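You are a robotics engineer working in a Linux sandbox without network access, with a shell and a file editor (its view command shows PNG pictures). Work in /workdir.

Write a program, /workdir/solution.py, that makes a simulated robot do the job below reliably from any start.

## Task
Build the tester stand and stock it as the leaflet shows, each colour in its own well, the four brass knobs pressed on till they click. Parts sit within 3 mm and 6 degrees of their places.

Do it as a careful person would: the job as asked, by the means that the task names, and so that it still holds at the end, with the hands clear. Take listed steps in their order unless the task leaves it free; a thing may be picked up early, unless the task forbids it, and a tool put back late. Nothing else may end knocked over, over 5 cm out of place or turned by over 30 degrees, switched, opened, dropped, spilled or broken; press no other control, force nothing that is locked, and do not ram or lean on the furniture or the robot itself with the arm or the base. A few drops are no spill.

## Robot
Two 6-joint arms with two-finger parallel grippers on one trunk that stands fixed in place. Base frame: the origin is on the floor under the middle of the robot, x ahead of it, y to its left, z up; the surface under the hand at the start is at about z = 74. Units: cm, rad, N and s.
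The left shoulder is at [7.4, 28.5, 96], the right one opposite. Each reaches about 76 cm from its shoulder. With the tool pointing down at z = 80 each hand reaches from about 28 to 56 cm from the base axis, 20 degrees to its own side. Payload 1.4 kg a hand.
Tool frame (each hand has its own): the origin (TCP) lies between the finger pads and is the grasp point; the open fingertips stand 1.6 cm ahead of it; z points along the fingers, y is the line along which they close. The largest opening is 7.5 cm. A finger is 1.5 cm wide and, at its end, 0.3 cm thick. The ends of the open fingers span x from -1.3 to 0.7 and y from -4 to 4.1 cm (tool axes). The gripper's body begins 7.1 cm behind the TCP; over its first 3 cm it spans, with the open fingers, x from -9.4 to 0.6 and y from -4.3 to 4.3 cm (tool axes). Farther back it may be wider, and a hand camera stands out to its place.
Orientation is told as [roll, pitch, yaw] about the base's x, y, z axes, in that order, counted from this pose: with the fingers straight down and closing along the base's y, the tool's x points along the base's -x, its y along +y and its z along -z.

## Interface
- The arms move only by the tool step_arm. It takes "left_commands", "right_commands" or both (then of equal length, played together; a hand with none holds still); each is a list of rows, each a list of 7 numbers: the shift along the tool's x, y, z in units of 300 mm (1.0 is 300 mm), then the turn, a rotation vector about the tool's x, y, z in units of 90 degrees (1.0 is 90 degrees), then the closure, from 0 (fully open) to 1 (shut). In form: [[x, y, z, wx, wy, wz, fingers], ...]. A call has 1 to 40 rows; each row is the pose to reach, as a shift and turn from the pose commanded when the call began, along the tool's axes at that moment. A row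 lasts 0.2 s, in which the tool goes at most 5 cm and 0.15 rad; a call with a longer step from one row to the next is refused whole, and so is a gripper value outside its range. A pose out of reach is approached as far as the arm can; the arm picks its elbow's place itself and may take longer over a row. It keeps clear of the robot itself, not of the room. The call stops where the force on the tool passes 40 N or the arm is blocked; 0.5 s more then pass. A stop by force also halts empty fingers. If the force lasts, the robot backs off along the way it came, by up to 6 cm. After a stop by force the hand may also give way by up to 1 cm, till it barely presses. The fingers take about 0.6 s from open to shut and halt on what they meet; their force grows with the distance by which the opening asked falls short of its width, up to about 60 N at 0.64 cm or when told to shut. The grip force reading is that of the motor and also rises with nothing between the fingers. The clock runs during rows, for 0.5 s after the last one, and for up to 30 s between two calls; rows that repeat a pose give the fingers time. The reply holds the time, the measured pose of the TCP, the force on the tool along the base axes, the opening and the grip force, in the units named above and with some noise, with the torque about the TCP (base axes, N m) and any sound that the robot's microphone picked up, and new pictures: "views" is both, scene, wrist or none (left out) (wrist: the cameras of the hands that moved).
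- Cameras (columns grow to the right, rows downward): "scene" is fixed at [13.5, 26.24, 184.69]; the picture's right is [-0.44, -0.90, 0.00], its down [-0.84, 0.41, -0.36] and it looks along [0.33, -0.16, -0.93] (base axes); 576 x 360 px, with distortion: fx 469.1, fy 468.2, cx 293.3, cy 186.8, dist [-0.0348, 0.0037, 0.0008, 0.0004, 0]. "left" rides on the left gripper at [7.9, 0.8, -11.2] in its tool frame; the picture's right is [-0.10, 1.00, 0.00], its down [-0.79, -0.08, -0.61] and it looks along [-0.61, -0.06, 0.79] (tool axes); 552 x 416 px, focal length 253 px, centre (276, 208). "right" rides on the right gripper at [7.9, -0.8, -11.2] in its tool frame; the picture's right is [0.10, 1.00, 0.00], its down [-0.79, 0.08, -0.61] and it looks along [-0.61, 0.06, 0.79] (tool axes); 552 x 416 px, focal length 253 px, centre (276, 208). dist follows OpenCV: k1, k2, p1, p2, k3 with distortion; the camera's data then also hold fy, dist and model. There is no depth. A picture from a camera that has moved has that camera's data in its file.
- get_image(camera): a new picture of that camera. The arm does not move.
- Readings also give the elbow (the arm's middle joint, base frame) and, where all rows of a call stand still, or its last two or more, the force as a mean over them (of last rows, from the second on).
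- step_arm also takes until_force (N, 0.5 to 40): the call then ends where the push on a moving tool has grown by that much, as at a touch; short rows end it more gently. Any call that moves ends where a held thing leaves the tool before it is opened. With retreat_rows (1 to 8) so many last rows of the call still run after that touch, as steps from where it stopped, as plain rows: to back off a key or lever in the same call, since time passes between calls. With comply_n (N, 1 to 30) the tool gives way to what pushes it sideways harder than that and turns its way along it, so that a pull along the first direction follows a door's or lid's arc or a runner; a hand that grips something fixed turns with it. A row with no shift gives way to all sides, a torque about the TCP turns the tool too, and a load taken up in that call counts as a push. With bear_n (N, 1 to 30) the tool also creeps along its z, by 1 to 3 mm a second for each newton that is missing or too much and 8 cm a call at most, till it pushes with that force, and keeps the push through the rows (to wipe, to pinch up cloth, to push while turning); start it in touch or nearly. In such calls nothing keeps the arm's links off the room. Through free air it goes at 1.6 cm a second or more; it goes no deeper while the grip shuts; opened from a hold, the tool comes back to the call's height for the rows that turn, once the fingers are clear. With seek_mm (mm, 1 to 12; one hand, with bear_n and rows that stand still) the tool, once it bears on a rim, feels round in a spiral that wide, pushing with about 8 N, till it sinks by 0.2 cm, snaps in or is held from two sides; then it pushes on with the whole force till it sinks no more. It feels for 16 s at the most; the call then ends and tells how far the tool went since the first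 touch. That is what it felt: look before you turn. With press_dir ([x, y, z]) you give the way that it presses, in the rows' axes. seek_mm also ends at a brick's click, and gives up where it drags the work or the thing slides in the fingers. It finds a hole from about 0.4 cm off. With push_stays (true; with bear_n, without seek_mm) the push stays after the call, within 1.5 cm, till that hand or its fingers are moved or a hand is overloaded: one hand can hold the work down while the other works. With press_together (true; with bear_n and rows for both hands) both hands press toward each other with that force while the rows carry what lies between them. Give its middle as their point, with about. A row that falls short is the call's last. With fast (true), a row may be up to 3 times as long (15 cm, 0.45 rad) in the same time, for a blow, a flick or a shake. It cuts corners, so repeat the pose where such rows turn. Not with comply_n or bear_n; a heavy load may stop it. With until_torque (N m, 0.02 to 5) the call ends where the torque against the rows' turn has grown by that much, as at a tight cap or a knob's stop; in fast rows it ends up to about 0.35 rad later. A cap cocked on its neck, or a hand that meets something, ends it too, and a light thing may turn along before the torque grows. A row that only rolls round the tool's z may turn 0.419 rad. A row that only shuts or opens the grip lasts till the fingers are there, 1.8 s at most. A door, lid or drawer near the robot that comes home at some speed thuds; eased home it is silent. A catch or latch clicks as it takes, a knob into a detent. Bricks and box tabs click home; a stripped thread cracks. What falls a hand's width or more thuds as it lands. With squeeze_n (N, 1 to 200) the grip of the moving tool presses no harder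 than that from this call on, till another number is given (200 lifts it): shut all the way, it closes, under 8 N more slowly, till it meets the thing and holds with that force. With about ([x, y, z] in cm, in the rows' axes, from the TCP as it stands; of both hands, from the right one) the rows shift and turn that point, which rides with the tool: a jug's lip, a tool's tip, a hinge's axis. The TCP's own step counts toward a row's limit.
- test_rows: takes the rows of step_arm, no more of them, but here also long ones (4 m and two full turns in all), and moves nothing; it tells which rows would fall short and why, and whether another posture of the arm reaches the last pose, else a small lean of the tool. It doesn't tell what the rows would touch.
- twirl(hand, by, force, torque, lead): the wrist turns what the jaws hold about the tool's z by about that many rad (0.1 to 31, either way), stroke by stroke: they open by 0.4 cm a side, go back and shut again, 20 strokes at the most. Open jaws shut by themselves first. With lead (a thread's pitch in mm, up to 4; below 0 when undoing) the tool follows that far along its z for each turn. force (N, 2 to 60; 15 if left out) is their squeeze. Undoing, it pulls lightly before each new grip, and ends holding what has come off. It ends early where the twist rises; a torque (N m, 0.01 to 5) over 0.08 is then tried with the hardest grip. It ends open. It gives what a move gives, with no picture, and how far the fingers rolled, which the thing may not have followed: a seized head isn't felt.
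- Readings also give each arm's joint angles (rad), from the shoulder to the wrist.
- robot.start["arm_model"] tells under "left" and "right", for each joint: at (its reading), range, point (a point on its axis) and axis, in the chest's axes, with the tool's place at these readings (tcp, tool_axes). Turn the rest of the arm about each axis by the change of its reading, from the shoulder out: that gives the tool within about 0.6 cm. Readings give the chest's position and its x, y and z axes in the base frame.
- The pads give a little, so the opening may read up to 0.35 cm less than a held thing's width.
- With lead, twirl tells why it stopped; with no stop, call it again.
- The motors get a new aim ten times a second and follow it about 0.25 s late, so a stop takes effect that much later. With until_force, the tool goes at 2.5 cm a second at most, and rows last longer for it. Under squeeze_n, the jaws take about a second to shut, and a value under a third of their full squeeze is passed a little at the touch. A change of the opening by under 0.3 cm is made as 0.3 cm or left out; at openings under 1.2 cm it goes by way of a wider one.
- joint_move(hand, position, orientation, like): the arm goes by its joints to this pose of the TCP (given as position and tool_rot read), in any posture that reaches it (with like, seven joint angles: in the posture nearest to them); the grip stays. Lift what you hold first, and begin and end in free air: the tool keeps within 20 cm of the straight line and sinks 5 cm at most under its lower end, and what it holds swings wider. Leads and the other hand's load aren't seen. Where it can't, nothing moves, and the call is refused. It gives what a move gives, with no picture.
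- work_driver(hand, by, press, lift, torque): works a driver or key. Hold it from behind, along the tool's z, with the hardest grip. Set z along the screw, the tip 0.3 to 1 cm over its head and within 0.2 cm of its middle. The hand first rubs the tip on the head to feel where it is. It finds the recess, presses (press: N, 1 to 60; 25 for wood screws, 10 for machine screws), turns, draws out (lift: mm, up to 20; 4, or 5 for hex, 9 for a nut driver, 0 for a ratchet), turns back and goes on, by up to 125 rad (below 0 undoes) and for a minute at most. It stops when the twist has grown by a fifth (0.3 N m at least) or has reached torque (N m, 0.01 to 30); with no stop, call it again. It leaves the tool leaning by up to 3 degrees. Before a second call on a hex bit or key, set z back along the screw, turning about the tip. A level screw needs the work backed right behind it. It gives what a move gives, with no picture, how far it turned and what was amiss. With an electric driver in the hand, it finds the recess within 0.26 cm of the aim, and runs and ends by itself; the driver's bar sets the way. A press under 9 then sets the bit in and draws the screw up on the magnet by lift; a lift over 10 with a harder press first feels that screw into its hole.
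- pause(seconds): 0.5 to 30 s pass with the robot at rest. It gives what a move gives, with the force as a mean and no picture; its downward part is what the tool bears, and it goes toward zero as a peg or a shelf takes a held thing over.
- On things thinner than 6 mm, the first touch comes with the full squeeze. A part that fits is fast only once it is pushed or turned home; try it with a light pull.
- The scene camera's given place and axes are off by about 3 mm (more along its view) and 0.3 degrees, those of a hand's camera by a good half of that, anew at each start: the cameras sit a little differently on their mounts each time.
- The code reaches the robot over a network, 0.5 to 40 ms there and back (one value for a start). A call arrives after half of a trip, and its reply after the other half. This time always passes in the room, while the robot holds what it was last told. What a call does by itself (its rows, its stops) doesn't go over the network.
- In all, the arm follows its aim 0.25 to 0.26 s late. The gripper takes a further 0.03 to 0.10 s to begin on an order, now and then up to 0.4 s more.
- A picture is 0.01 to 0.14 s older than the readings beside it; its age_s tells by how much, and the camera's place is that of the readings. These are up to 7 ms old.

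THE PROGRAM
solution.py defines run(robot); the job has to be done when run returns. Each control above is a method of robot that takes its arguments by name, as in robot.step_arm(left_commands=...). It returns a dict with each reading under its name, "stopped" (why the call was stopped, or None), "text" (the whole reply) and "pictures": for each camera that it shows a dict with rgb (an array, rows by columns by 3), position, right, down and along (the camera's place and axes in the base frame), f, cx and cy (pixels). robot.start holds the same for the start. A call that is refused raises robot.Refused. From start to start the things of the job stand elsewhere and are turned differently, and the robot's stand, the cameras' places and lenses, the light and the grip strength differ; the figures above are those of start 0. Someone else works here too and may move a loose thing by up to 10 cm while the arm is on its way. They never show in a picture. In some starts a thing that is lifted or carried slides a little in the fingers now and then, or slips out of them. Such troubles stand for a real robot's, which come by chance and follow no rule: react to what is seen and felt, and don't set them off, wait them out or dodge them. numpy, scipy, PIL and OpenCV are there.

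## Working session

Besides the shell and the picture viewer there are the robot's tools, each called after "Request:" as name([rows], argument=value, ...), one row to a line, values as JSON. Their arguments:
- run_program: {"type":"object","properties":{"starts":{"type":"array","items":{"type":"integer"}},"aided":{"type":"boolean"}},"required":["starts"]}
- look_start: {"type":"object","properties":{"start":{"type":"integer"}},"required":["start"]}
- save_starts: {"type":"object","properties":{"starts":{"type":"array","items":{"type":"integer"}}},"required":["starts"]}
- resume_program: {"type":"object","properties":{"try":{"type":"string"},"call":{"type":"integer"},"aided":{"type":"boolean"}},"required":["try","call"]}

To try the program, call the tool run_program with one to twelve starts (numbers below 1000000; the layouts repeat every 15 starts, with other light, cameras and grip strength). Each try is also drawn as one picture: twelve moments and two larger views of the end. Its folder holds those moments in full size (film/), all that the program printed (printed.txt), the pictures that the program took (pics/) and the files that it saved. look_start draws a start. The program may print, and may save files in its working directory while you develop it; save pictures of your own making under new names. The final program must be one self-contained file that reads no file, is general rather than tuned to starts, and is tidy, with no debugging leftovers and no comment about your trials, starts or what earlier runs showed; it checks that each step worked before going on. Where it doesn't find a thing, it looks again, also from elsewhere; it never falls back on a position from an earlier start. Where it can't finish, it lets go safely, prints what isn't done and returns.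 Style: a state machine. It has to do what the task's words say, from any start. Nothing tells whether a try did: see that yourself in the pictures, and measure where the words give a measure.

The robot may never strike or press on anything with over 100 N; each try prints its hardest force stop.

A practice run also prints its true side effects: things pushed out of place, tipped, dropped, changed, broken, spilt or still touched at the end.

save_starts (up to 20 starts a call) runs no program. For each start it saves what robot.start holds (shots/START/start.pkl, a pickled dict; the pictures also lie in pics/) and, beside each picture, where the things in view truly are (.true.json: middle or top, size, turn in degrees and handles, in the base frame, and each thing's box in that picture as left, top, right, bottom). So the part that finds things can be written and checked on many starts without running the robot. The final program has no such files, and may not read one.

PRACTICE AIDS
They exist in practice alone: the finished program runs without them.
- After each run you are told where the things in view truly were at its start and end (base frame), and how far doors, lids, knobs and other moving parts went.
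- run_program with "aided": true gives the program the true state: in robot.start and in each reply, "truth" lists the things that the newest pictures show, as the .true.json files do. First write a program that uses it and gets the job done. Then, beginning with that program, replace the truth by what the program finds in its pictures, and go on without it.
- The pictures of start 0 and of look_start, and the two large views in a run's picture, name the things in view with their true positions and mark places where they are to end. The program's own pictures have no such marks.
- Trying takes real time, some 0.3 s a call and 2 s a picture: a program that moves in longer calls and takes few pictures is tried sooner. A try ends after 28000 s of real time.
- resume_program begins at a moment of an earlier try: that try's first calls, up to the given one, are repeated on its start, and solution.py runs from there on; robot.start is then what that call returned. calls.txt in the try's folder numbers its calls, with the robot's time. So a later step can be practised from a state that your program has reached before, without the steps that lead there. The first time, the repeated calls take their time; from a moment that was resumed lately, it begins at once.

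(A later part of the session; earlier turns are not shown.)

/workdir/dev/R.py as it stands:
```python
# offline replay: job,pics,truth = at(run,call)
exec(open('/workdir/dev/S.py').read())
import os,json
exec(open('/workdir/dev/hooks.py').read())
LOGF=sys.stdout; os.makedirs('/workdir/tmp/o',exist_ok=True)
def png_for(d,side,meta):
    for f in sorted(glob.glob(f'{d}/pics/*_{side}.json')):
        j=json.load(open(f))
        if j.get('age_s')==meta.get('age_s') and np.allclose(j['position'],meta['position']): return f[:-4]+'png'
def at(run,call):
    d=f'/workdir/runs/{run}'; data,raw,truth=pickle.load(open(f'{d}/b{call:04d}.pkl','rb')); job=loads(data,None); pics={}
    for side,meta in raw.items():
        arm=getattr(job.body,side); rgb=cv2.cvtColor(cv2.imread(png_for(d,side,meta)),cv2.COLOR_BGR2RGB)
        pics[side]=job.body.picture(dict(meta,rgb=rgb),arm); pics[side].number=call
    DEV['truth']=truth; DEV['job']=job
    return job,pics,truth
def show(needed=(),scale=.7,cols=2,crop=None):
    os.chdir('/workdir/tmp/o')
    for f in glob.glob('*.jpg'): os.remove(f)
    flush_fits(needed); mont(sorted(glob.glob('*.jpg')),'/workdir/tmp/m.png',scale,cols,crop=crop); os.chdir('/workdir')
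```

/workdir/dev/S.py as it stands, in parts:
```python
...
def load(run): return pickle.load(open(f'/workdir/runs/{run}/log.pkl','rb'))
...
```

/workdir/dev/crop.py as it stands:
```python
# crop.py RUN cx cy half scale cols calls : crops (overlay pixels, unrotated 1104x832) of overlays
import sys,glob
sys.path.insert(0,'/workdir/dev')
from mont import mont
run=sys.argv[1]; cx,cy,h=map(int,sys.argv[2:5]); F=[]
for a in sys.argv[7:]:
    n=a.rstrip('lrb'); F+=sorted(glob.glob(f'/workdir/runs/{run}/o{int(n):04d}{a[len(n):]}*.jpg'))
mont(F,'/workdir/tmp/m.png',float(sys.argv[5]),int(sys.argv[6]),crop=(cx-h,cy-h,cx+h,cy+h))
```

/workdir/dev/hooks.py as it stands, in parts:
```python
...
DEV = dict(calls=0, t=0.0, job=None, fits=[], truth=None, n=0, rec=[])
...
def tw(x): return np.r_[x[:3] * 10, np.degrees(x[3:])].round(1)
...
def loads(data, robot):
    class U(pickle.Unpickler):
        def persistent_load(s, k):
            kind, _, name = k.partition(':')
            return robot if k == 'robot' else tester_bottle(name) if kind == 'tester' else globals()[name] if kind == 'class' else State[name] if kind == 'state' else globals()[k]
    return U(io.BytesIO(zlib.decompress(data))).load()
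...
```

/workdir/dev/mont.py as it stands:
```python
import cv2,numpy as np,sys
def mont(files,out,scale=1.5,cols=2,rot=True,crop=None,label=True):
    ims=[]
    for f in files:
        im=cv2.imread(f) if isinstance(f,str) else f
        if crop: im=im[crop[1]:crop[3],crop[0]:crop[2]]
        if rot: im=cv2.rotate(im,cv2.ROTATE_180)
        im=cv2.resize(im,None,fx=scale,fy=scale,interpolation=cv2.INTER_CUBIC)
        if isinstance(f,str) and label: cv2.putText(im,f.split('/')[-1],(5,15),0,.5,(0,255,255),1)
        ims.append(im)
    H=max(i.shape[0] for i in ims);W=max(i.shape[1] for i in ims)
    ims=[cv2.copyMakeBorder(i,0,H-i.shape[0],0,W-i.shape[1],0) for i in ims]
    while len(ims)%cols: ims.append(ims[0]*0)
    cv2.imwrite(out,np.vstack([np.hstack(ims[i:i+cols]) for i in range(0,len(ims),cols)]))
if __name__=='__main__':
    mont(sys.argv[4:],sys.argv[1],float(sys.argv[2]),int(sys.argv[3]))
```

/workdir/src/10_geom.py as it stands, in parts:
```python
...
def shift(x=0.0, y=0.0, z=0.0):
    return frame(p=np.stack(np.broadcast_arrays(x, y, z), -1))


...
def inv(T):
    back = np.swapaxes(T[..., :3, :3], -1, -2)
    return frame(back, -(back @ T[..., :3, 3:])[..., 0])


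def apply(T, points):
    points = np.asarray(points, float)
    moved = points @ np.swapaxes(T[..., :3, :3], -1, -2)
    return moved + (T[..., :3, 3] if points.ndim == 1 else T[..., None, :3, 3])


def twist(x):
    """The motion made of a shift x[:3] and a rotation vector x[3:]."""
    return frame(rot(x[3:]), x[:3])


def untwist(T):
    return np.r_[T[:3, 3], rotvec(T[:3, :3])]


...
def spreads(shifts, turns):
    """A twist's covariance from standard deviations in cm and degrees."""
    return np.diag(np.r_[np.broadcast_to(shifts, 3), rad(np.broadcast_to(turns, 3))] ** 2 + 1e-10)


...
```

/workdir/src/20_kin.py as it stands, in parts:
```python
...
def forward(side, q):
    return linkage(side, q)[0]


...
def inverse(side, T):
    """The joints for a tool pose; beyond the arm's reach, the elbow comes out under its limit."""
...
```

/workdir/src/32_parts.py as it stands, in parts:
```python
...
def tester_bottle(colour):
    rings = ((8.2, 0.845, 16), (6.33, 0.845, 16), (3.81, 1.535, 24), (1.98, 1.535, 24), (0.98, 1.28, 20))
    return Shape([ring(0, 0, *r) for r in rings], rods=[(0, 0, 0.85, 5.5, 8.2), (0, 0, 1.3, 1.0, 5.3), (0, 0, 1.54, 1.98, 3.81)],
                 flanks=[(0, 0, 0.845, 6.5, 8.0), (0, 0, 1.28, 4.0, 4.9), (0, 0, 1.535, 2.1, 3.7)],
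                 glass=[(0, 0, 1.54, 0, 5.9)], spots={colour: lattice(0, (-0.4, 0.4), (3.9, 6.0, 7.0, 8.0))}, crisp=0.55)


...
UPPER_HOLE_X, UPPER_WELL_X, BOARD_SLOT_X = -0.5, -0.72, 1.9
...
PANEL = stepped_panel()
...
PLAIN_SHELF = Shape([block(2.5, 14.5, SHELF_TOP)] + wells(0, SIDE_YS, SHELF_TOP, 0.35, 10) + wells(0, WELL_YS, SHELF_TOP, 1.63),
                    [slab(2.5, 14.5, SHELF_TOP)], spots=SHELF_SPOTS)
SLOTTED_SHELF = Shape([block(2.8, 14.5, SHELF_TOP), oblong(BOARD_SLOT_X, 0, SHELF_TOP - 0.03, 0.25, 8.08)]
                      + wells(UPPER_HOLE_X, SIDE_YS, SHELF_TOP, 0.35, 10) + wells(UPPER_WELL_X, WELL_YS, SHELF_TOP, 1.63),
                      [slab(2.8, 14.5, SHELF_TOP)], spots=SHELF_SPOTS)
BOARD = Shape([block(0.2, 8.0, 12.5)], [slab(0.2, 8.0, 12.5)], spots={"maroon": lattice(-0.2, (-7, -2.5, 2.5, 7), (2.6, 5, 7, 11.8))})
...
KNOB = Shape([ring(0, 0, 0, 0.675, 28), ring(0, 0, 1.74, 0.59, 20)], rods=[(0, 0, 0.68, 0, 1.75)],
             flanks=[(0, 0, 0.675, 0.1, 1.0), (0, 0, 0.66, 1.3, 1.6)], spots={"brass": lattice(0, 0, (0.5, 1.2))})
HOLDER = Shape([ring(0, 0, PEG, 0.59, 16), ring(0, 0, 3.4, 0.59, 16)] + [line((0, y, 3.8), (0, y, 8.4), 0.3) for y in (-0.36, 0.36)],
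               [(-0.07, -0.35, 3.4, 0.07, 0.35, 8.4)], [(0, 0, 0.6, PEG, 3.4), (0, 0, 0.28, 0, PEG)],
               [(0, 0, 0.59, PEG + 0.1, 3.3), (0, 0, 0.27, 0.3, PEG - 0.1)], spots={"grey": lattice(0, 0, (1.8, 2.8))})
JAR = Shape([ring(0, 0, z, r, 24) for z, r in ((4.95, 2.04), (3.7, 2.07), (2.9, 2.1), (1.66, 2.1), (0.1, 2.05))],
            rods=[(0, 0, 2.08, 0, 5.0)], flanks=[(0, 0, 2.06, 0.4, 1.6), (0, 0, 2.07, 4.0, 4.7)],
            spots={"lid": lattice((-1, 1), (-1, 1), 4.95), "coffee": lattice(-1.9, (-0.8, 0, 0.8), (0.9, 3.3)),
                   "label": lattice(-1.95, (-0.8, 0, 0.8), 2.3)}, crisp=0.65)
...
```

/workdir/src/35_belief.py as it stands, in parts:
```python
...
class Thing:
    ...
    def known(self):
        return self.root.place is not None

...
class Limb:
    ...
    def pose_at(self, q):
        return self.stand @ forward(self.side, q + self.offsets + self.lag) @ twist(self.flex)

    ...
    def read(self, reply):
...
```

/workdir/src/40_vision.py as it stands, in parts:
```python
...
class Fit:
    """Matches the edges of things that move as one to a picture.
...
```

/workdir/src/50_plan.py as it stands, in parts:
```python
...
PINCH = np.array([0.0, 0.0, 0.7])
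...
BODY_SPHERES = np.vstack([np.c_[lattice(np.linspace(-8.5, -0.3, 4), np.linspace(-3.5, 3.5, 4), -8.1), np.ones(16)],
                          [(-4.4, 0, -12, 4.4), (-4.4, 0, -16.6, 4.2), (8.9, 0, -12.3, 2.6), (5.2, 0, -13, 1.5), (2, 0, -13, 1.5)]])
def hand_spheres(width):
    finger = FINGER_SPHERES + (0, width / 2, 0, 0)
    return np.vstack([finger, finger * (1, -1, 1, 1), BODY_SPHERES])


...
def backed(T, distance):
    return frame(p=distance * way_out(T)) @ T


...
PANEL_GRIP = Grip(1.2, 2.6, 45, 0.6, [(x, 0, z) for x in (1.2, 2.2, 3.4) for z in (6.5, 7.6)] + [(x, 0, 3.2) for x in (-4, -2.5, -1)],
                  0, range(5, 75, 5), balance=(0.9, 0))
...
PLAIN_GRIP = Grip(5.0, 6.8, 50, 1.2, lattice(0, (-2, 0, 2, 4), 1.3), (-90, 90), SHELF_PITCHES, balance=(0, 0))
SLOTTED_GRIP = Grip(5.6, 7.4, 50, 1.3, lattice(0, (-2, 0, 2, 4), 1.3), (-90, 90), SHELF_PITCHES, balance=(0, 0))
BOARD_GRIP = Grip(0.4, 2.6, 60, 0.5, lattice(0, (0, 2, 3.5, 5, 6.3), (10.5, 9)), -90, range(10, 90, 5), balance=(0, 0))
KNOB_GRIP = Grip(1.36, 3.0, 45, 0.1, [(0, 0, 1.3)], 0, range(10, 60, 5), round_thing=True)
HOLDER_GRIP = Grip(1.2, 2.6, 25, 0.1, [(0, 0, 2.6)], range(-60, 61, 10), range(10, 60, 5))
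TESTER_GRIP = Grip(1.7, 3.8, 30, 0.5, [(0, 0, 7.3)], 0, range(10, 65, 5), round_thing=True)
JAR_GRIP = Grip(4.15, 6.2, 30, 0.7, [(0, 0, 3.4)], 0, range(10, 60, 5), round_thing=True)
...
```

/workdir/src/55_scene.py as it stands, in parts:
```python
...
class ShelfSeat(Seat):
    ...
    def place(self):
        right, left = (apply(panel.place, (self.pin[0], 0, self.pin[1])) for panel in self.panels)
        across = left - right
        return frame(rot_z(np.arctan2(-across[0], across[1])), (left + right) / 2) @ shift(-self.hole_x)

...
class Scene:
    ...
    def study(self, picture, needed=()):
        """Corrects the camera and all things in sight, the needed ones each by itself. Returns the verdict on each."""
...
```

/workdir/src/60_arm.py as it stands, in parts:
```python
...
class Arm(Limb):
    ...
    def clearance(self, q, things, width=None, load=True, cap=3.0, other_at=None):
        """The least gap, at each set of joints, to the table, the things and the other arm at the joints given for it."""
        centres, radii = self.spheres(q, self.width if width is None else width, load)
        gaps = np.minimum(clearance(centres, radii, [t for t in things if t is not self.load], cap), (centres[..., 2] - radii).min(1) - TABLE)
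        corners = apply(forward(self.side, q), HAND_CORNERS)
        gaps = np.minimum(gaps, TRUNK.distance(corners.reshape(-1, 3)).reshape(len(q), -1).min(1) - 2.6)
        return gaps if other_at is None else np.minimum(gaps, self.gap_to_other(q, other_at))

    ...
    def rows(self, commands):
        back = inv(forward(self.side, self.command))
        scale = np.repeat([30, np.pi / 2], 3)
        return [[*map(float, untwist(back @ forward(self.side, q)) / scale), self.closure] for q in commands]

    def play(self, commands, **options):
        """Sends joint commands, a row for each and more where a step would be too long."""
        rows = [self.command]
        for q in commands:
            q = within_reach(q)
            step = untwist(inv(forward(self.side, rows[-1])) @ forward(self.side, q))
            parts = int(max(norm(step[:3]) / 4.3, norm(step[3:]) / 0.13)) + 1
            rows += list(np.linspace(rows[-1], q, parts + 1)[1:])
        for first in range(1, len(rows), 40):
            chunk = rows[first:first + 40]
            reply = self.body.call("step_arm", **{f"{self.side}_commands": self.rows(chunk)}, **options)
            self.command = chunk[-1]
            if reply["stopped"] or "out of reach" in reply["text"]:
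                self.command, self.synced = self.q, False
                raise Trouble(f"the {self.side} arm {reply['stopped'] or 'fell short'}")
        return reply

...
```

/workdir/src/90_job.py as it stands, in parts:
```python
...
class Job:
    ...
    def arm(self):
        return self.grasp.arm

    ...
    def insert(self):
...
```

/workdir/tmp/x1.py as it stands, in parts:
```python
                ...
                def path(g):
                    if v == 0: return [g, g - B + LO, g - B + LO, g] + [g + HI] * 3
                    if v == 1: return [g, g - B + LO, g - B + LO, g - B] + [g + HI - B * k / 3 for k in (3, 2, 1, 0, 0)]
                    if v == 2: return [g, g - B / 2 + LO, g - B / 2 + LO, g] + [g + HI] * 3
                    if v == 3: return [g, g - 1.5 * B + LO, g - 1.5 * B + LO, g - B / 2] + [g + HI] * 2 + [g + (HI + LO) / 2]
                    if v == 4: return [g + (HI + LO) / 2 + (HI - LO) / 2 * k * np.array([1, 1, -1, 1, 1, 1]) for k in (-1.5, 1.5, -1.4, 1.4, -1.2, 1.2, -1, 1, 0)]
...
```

View /workdir/runs/027_start2/film.png

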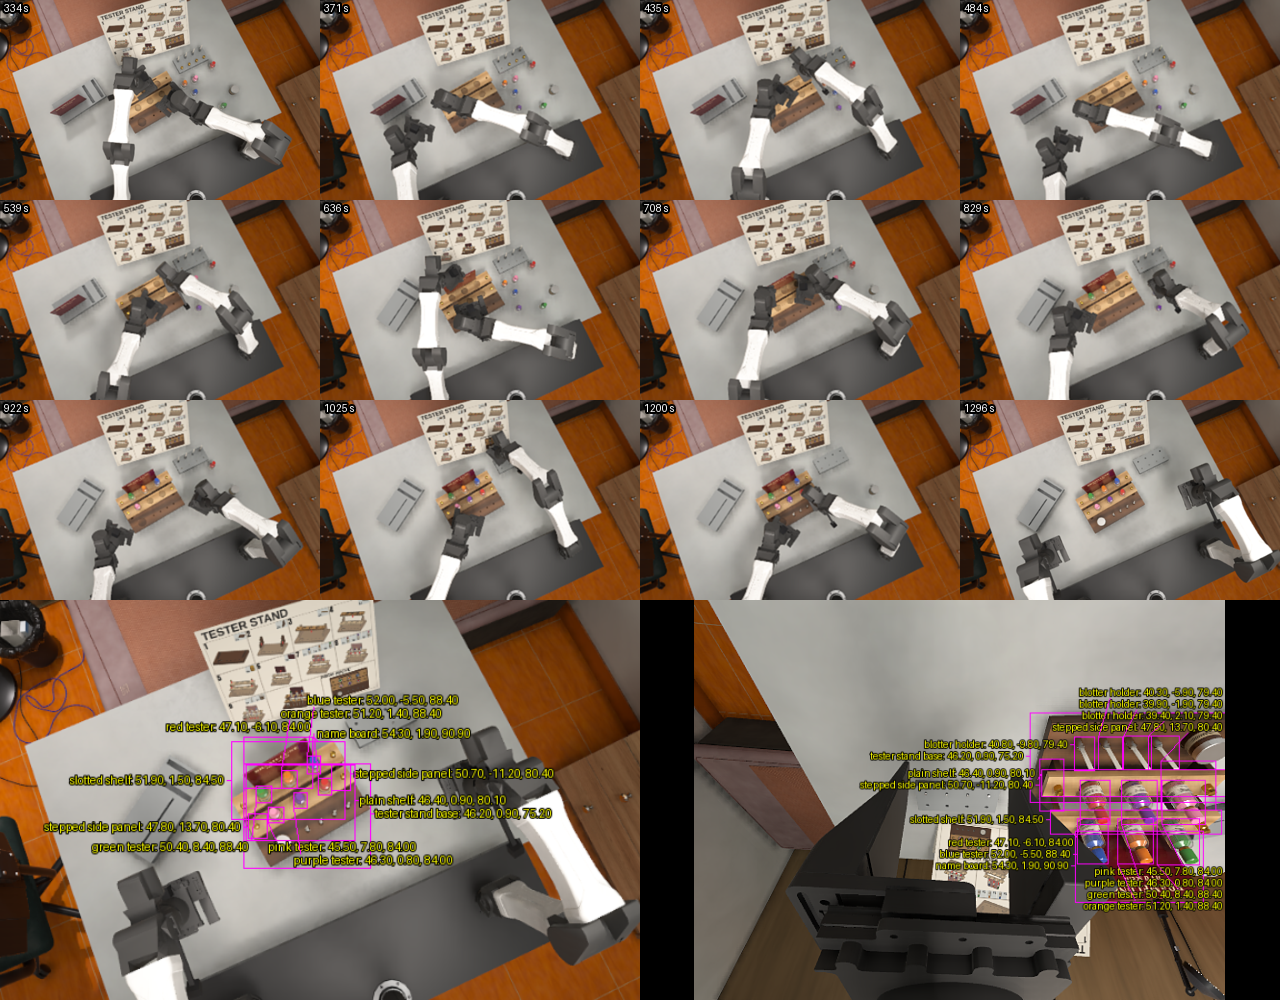

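```bash
cd /workdir; awk '/^== c/{n=substr($2,2)+0} n>=338 && n<=373' runs/027_start2/log.txt | cut -c1-190 | sed 's/ dq\[[^]]*\]//; s/drift.*//' | grep -v " pic \| true " | head -50; python3 - <<'E'
import pickle
for r in pickle.load(open('/workdir/runs/027_start2/rec.pkl','rb')):
    for t in r['r'].get('truth') or []:
        if 'board' in t['name']:
            k=(t['centre'],t['foot_top_z'])
            if k!=globals().get('last'): print(r['n'],k,end='; ')
            last=k
E
ls runs/027_start2/o03[3-7]*
```

```text
== c340 t697 ALIGN green tester (11)
  c341 app 0345 left[-1  1  1 -2 -6 -1] [ 0.2  0.5 -0.5] 
     miss 0.6 [ 0.1 -0.3 -0.  -0.6 -0.4 -0.5] h0.90
== c342 t700 INSERT green tester (11)
  c343 701.4 l sink.follow n2 p[50.31  8.93 92.94] w1.63 F[-3.4, 2.2, 1.0] 
  c344 702.3 l sink.bear n2 p[50.31  8.91 92.85] w1.63 F[-1.1, 0.4, 5.3] 
  c345 703.3 l sink.bear n2 p[50.32  8.91 92.83] w1.63 F[-1.2, 0.4, 5.4] 
  c346 707.9 l wiggle n20 p[50.37  8.91 92.86] w1.63 F[-1.3, 1.8, 2.4] 
  c347 712.4 l wiggle n20 p[50.43  8.86 92.84] w1.63 F[-3.5, 1.5, 1.3] 
  c348 717.0 l wiggle n20 p[50.49  8.78 92.88] w1.63 F[-2.2, 0.3, 1.8] 
     sunk 0.07 of 0.7
  c349 717.8 l insert.rest n1 p[50.51  8.74 92.92] w1.63 F[-0.6, 0.4, -0.8] 
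     error green tester [ 0.3 -0.4  6.7  0.4  1.  38.1] [0.67 1.04]
== c350 t718 RECOVER green tester (11) TROUBLE the green tester didn't go in
  c351 720.5 l recover.rest n1 p[50.48  8.76 92.9 ] w1.63 F[-0.5, 1.0, -1.2] 
  c352 722.1 l straight.follow n5 p[50.32  8.82 94.09] w1.63 F[1.2, -0.2, -4.5] 
== c353 t723 CARRY green tester (11)
  c354 725.6 l travel.follow n6 p[48.75  9.42 96.84] w1.63 F[6.3, -3.7, -0.3] 
  c355 727.5 r travel.follow n5 p[46.5  -3.52 91.43] w7.49 F[0.1, 1.2, -3.0] 
  c357 731.1 l straight.follow n6 p[50.2   8.87 93.74] w1.63 F[-0.7, -0.5, 2.3] 
== c357 t731 ALIGN green tester (11)
  c358 app 01345 left[ -4   2   1  -1 -10  -1] [-0.3 -0.3 -1. ] 
  c359 app 045 left[ 0  1  0  0 -2  1] [ 0.1  0.3 -0.6] 
     miss inf [0.1 3.  0.1 0.9 0.1 1.5] h-0.06
  c361 app 01345 left[-1  0  0  0 -1 -3] [-0.3 -0.5 -0.3] 
     miss 2.3 [-1.4 -0.6  0.   0.3  0.4  0.4] h0.76
  c363 app 045 left[1 1 0 0 1 3] [ 0.2  0.5 -0.4] 
     miss 1.1 [ 0.7 -0.3 -0.   0.2 -0.1  0.1] h0.75
== c364 t743 INSERT green tester (11)
  c365 745.4 l sink.follow n2 p[50.18  8.87 93.65] w1.63 F[-2.9, 1.0, 1.3] 
  c366 746.4 l sink.bear n2 p[50.17  8.93 92.91] w1.63 F[0.9, -0.3, 4.9] 
  c367 747.4 l sink.bear n2 p[50.25  8.9  92.84] w1.63 F[0.1, 0.9, 6.7] 
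  c368 748.3 l sink.bear n2 p[50.28  8.9  92.84] w1.63 F[-0.5, 0.9, 5.7] 
     sunk 0.98 of 0.7
  c369 749.1 l insert.rest n1 p[50.32  8.89 92.89] w1.63 F[0.6, -0.1, 1.5] 
     error green tester [ 0.1  0.2 -1.9 -0.1 -0.1 37.5] [0.19 0.1 ]
== c370 t750 RELEASE green tester (11)
  c371 751.5 l let_go.rest n1 p[50.29  8.86 92.92] w1.63 F[-1.1, 1.0, -1.1] 
  c372 752.7 l let_go.rest n3 p[50.29  8.87 92.91] w3.81 F[-1.7, 1.5, -0.9] 
  c373 754.8 l straight.follow n8 p[48.45  9.7  96.85] w3.81 F[0.3, 1.0, -3.1] 
     error green tester [-0.1  0.1 -2.  -0.   0.3 37.5] [0.2  0.27]
328 ([53.7, 1.9, 90.9], [84.1, 97.7]); 347 ([53.8, 1.8, 90.9], [84.1, 97.7]); 348 ([53.9, 1.7, 90.9], [84.1, 97.7]); 351 ([53.8, 1.7, 90.9], [84.1, 97.7]); 352 ([53.8, 1.9, 90.9], [84.1, 97.7]); 367 ([53.8, 1.8, 90.9], [84.1, 97.7]); 371 ([53.8, 1.9, 90.9], [84.1, 97.7]); 401 ([54.2, 1.9, 90.9], [84.1, 97.7]); 420 ([54.3, 1.9, 90.9], [84.1, 97.7]); 422 ([54.2, 1.9, 90.9], [84.1, 97.7]); 532 ([54.3, 1.9, 90.9], [84.1, 97.7]); runs/027_start2/o0330l.jpg
runs/027_start2/o0333l.jpg
runs/027_start2/o0336l.jpg
runs/027_start2/o0339l.jpg
runs/027_start2/o0339r.jpg
runs/027_start2/o0342l.jpg
runs/027_start2/o0342r.jpg
runs/027_start2/o0350l.jpg
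runs/027_start2/o0350r.jpg
runs/027_start2/o0353l.jpg
runs/027_start2/o0353r.jpg
runs/027_start2/o0356l.jpg
runs/027_start2/o0356r.jpg
runs/027_start2/o0360l.jpg
runs/027_start2/o0360r.jpg
runs/027_start2/o0362l.jpg
runs/027_start2/o0362r.jpg
runs/027_start2/o0364l.jpg
runs/027_start2/o0364r.jpg
runs/027_start2/o0370l.jpg
runs/027_start2/o0370r.jpg
runs/027_start2/o0374l.jpg
runs/027_start2/o0374r.jpg
runs/027_start2/o0376r.jpg
runs/027_start2/o0379r.jpg
```

```bash
cd /workdir; awk '/^== c/{n=substr($2,2)+0} n>=327 && n<=360' runs/027_start2/log.txt | cut -c1-200 | grep " pic \| true " | sed 's/; slotted.*//' | head -40; python3 dev/crop.py 027_start2 552 380 200 0.85 3 336l 339l 339r 350l 350r 360r
```

```text
   pic c330 l: green t 0.78/125/0.4 [-0.1  0.3  0.5  0.2  0.  -0. ]
      true [-20.75 -31.1    4.1 ] z[74.0, 82.2] yaw70 est [-20.74 -31.21   4.1 ] yaw-7.3
   pic c333 l: green t 0.92/125/0.5 [-0.4  0.6  0.3  0.   0.  -0. ]
      true [-20.75 -31.1    4.1 ] z[74.0, 82.2] yaw70 est [-20.74 -31.2    4.1 ] yaw-7.3
   pic c336 l: green t 0.62/89/1.6 [-0.9  1.2 -0.8  0.3  0.4 -0. ]
      true [-20.92 -30.88   4.5 ] z[74.3, 82.6] yaw66 est [-20.85 -30.95   5.35] yaw-7.3
   pic c339 l: green t 0.62/87/0.8 [-0.3  1.2  0.3  0.4  0.1 -0. ]
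   pic c339 r: green t 0.70/84/0.8 [ 0.3 -0.8 -0.3 -0.1 -0.1 -0. ]
      true [ 3.37  7.75 18.1 ] z[88.0, 96.2] yaw110 est [ 3.38  7.85 19.03] yaw36.4
   pic c342 l: green t 0.62/87/0.7 [-0.1  0.9  0.1  0.3  0.   0. ]
   pic c342 r: green t 0.56/82/0.3 [-0.1  0.1 -0.1  0.   0.   0. ]
      true [ 5.08  6.93 15.3 ] z[85.2, 93.4] yaw111 est [ 5.15  6.98 16.2 ] yaw37.8
   pic c350 l: green t 0.67/87/1.3 [-1.4  4.   1.2  2.5  0.9 -0. ]
   pic c350 r: green t 0.53/80/1.3 [ 0.7 -1.7 -0.2 -0.8 -0.3 -0. ]
      true [ 5.16  6.72 14.4 ] z[84.3, 92.5] yaw111 est [ 5.14  7.   15.27] yaw37.9
   pic c353 l: green t 0.63/87/0.5 [-0.4  1.2  0.4  0.6  0.2 -0. ]
   pic c353 r: green t 0.58/81/0.6 [ 0.1 -0.4  0.   0.1  0.  -0. ]
      true [ 4.97  6.85 15.6 ] z[85.5, 93.7] yaw111 est [ 4.99  6.99 16.46] yaw38.1
   pic c356 l: green t 0.63/87/0.6 [-0.1  0.9  0.2  0.5  0.1  0. ]
   pic c356 r: green t 0.74/82/1.1 [ 0.3 -0.8  0.1 -0.2 -0.  -0. ]
      true [ 3.56  7.62 18.3 ] z[88.2, 96.5] yaw110 est [ 3.56  7.75 19.24] yaw37.1
   pic c360 l: green t 0.54/87/0.6 [-0.3  0.9  0.1  0.4  0.1  0. ]
   pic c360 r: !green t 0.42/80/0.3 [ 0.1 -0.1 -0.1  0.   0.  -0. ]; green t 0.75/99/1.8 [-0.1 -1.2 -8.9 -0.8 -0.   0. ]
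      true [ 5.16  6.72 15.2 ] z[85.1, 93.4] yaw109 est [ 5.16  6.83 15.25] yaw35.9
   pic c362 l: green t 0.78/101/1.0 [ 0.7  0.1 -0.1 -0.2 -0.2 -0. ]
   pic c362 r: green t 0.76/99/0.4 [-0.3  0.  -0.2  0.2  0.2 -0. ]
      true [ 5.18  6.92 16.1 ] z[85.9, 94.2] yaw110 est [ 5.16  7.08 16.07] yaw37.1
   pic c364 l: green t 0.76/101/0.4 [ 0.  -0.1 -0.  -0.2  0.1 -0. ]
   pic c364 r: green t 0.75/99/0.5 [-0.4  0.5 -0.   0.5  0.2  0. ]
      true [ 5.07  6.83 16.  ] z[85.9, 94.2] yaw110 est [ 5.04  6.95 16.05] yaw37.3
```

View /workdir/tmp/m.png

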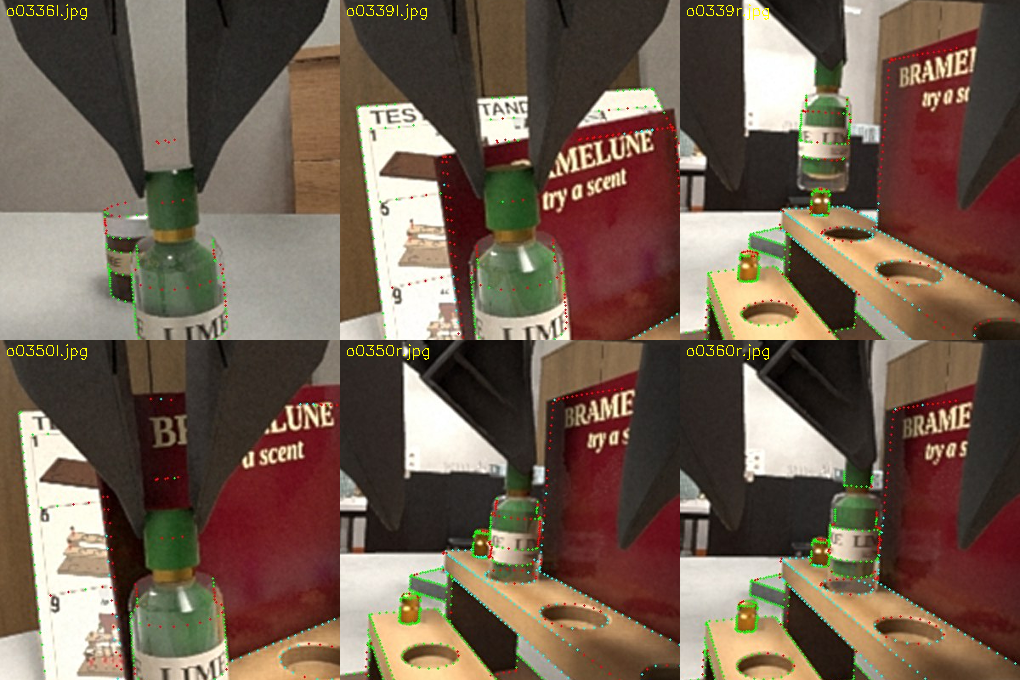

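```bash
cd /workdir; cat > tmp/b1.py <<'E'
exec(open('/workdir/dev/R.py').read())
import re
run='027_start2'
for f in sorted(glob.glob(f'runs/{run}/b0*.pkl'))[3::7]:
    c=int(f[-8:-4]); job,pics,truth=at(run,c); S=job.scene; b=S.board
    b.place=shift(BOARD_SLOT_X,0,0.3); out=[]
    for side,p in pics.items():
        S.study(p)
        fit=Fit(p,[b],S.known(),spreads((.05,.08,.03),(.1,4,.3))).run()
        if fit.count>40: out.append(f"{side} {fit.share:.2f}/{fit.count} {tw(untwist(b.place@twist(fit.x))-[BOARD_SLOT_X,0,.3,0,0,0])}")
    t=[t for t in truth if 'board' in t['name']]
    if out: print(c,*out,[(u['centre'],u.get('size')) for u in t])
    DEV['fits']=[]
print(t)
E
python3 tmp/b1.py 2>&1 | cut -c1-220
```

```text
339 right 0.59/76 [ 0.9 -1.7  0.1 -0.1 -1.6  0.1] left 0.44/108 [-1.  -0.5 -0.5  0.2  2.6 -0.4] [([53.7, 1.9, 90.9], [16.0, 0.4, 12.5])]
364 right 0.55/75 [ 1.5 -1.7  0.  -0.2 -2.1 -0.3] left 0.49/99 [-0.9 -0.  -0.2 -0.1  2.2 -0.5] [([53.8, 1.9, 90.9], [16.0, 0.4, 12.5])]
392 right 0.49/65 [-0.3 -0.5  0.   0.1 -2.4 -0.1] left 0.48/60 [-0.1  0.4  0.8  0.1  1.5 -0.4] [([53.8, 1.9, 90.9], [16.0, 0.4, 12.5])]
418 right 0.56/75 [ 1.  -0.2  0.5  0.   2.1 -0.3] left 0.41/95 [-0.4 -1.2 -0.6  0.  10.7  0.2] [([54.2, 1.9, 90.9], [16.0, 0.4, 12.5])]
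470 left 0.65/52 [-0.2 -0.3 -0.1 -0.   6.2 -0.1] [([54.2, 1.9, 90.9], [16.0, 0.4, 12.5])]
495 left 0.40/73 [-0.6 -0.2  0.7 -0.2  7.6 -0. ] [([54.2, 1.9, 90.9], [16.0, 0.4, 12.5])]
[{'name': 'name board', 'centre': [54.3, 1.9, 90.9], 'size': [16.0, 0.4, 12.5], 'yaw': -83.0, 'tilt': 6, 'foot_top_z': [84.1, 97.7]}]
```

```bash
cd /workdir; python3 - <<'E'
import sys,glob; sys.path.insert(0,'dev')
from mont import mont
mont(['runs/026_start2/o0327r.jpg','runs/026_start2/o0327l.jpg','runs/027_start2/o0339r.jpg',sorted(glob.glob('runs/027_start2/o04[5-9]*l.jpg'))[3]],'tmp/m.png',0.6,2)
import pickle
for run in ('026_start2','027_start2'):
  last=None
  for r in pickle.load(open(f'/workdir/runs/{run}/rec.pkl','rb')):
    for t in r['r'].get('truth') or []:
        if 'board' in t['name'] and r['n']>318:
            k=(t['centre'],t['foot_top_z'],t.get('tilt'))
            if k!=last: print(r['n'],k,end='; ')
            last=k
E
```

```text
319 ([53.8, 1.8, 90.4], [84.1, 96.6], 0); 320 ([53.8, 1.8, 90.3], [84.1, 96.6], 0); 322 ([53.8, 1.8, 90.4], [84.1, 96.6], 0); 324 ([53.8, 1.8, 90.3], [84.1, 96.6], 0); 325 ([54.0, 1.8, 90.3], [84.1, 96.6], 3); 328 ([53.7, 1.9, 90.9], [84.1, 97.7], 4); 347 ([53.8, 1.8, 90.9], [84.1, 97.7], 4); 348 ([53.9, 1.7, 90.9], [84.1, 97.7], 4); 351 ([53.8, 1.7, 90.9], [84.1, 97.7], 4); 352 ([53.8, 1.9, 90.9], [84.1, 97.7], 4); 367 ([53.8, 1.8, 90.9], [84.1, 97.7], 4); 371 ([53.8, 1.9, 90.9], [84.1, 97.7], 4); 401 ([54.2, 1.9, 90.9], [84.1, 97.7], 6); 420 ([54.3, 1.9, 90.9], [84.1, 97.7], 6); 422 ([54.2, 1.9, 90.9], [84.1, 97.7], 6); 532 ([54.3, 1.9, 90.9], [84.1, 97.7], 6); 
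```

View /workdir/tmp/m.png

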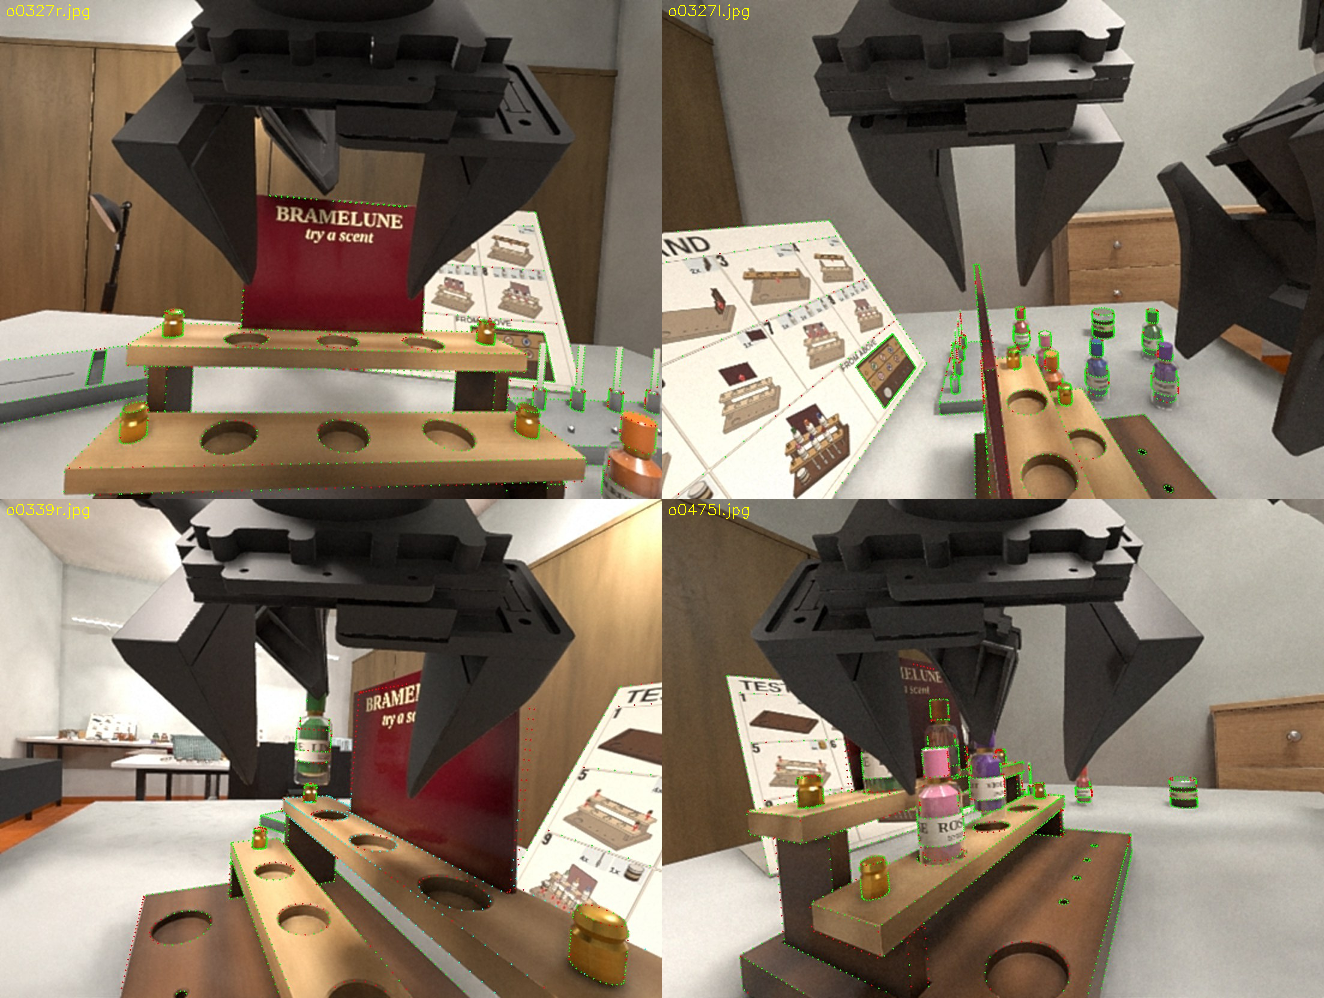

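```bash
cd /workdir; head -4 runs/027_start2/log.txt | cut -c1-200; cat > tmp/b2.py <<'E'
exec(open('/workdir/dev/R.py').read())
job=loads(open('runs/027_start2/s0327_pick.pkl','rb').read(),None); S=job.scene; arm=job.body.left
r=pickle.load(open('runs/027_start2/rec.pkl','rb'))[0]; print(r['who'],r['kw'].keys())
side='left'; rows=r['kw'][side+'_commands']; T=forward(side,r['cmd'][side]); path=np.array([inverse(side,T@twist(np.array(w[:6])*np.repeat([30,np.pi/2],3))) for w in rows])
print(arm.clearance(np.vstack([arm.q,path[:8]]),[S.board],width=2.6)); print(np.array([apply(inv(S.board.pose),arm.pose_at(q)[:3,3]) for q in [arm.q,*path[:8]]])); print([w[6] for w in rows[:3]])
E
python3 tmp/b2.py
```

```text
== c327 t654 PLAN green tester (11)
     left cost 0.9 pinch [0.  0.  7.3] pitch 50 cpu 0.1 
== c327 t654 PICK green tester (11)
  c328 661.9 r travel.follow n35 dq[-1929  -608   112   757  -717  -872] p[ 21.99 -51.97 101.77] w7.49 F[1.0, 0.4, -3.2] 
travel.follow dict_keys(['right_commands'])Traceback (most recent call last):
  File "/workdir/tmp/b2.py", line 4, in <module>
    side='left'; rows=r['kw'][side+'_commands']; T=forward(side,r['cmd'][side]); path=np.array([inverse(side,T@twist(np.array(w[:6])*np.repeat([30,np.pi/2],3))) for w in rows])
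                      ~~~~~~~^^^^^^^^^^^^^^^^^^
KeyError: 'left_commands'
```

```bash
cd /workdir; sed -i "s/side='left'; rows/side='right'; arm=job.body.right; rows/; s/width=2.6/width=7.5,cap=9/" tmp/b2.py; python3 tmp/b2.py; ls runs/027_start2/film; grep -n "" runs/027_start2/calls.txt | sed -n '325,331p'; grep -n "" runs/026_start2/calls.txt | sed -n '325,331p'
```

```text
travel.follow dict_keys(['right_commands'])
[9.   9.   8.89 8.08 7.71 8.98 9.   9.   9.  ]
[[-12.87   2.19   7.43]
 [-13.28   1.99   8.38]
 [-14.42   1.21   8.32]
 [-15.56   0.4    8.21]
 [-16.07   0.03   8.14]
 [-15.38  -1.13   8.68]
 [-14.79  -2.48   8.87]
 [-14.18  -4.08   9.1 ]
 [-13.53  -6.04   9.37]]
[0.0, 0.0, 0.0]
00_334s.png
01_371s.png
02_435s.png
03_484s.png
04_539s.png
05_636s.png
06_708s.png
07_829s.png
08_922s.png
09_1025s.png
10_1200s.png
11_1296s.png
325:325 651.3 s step_arm
326:326 653.2 s step_arm
327:327 654.0 s step_arm
328:328 661.9 s step_arm
329:329 668.4 s step_arm
330:330 669.1 s step_arm
331:331 671.4 s step_arm
325:325 650.8 s step_arm
326:326 652.7 s step_arm
327:327 653.5 s step_arm
```

```bash
cd /workdir; cat > tmp/g1.py <<'E'
exec(open('/workdir/dev/S.py').read())
class T: pose=np.eye(4)
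for n,g,s in (('panel',PANEL_GRIP,PANEL),('plain',PLAIN_GRIP,PLAIN_SHELF),('slot',SLOTTED_GRIP,SLOTTED_SHELF),('board',BOARD_GRIP,BOARD),('knob',KNOB_GRIP,KNOB),('holder',HOLDER_GRIP,HOLDER),('tester',TESTER_GRIP,tester_bottle('red')),('jar',JAR_GRIP,JAR)):
    t=T(); t.shape=s; own=hand_spheres(g.opening)
    gap=clearance(apply(g.poses,own[:,:3]),own[:,3],[t]); body=clearance(apply(g.poses,BODY_SPHERES[:,:3]),BODY_SPHERES[:,3],[t])
    low=hand_spheres(0.1); away=[clearance(apply(backed(g.poses,d),low[:,:3]),low[:,3],[t]) for d in (4.5,6)]
    print(n,len(gap),'gap',gap.min().round(2),(gap<0.3).sum(),'body',body.min().round(2),(body<0.8).sum(),'straddle',[(a<0.5).sum() for a in away])
    if n in('board','panel'): print([ (tuple(apply(p,PINCH).round(1)),int(round(np.degrees(np.arccos(-p[2,2]))))) for p,b in zip(g.poses,body) if b<0.8][:20])
E
python3 tmp/g1.py | sed 's/np.float64//g; s/np.int64//g' | cut -c1-400
```

```text
panel 126 gap 0.55 0 body 0.55 2 straddle [(78), (11)]
[(((-2.5), (0.0), (3.2)), 5), (((-1.0), (0.0), (3.2)), 5)]
plain 136 gap 0.2 3 body 0.2 5 straddle [(0), (0)]
slot 136 gap 0.2 3 body 0.2 5 straddle [(0), (0)]
board 160 gap -0.02 8 body -0.02 10 straddle [(79), (12)]
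[(((0.0), (0.0), (10.5)), 70), (((0.0), (0.0), (10.5)), 75), (((0.0), (0.0), (10.5)), 80), (((0.0), (0.0), (10.5)), 85), (((0.0), (0.0), (9.0)), 60), (((0.0), (0.0), (9.0)), 65), (((0.0), (0.0), (9.0)), 70), (((0.0), (0.0), (9.0)), 75), (((0.0), (0.0), (9.0)), 80), (((0.0), (0.0), (9.0)), 85)]
knob 10 gap 0.76 0 body 3.0 0 straddle [(0), (0)]
holder 130 gap 0.64 0 body 2.21 0 straddle [(103), (71)]
tester 11 gap 0.62 0 body 3.0 0 straddle [(0), (0)]
jar 10 gap 0.95 0 body 3.0 0 straddle [(0), (0)]
```

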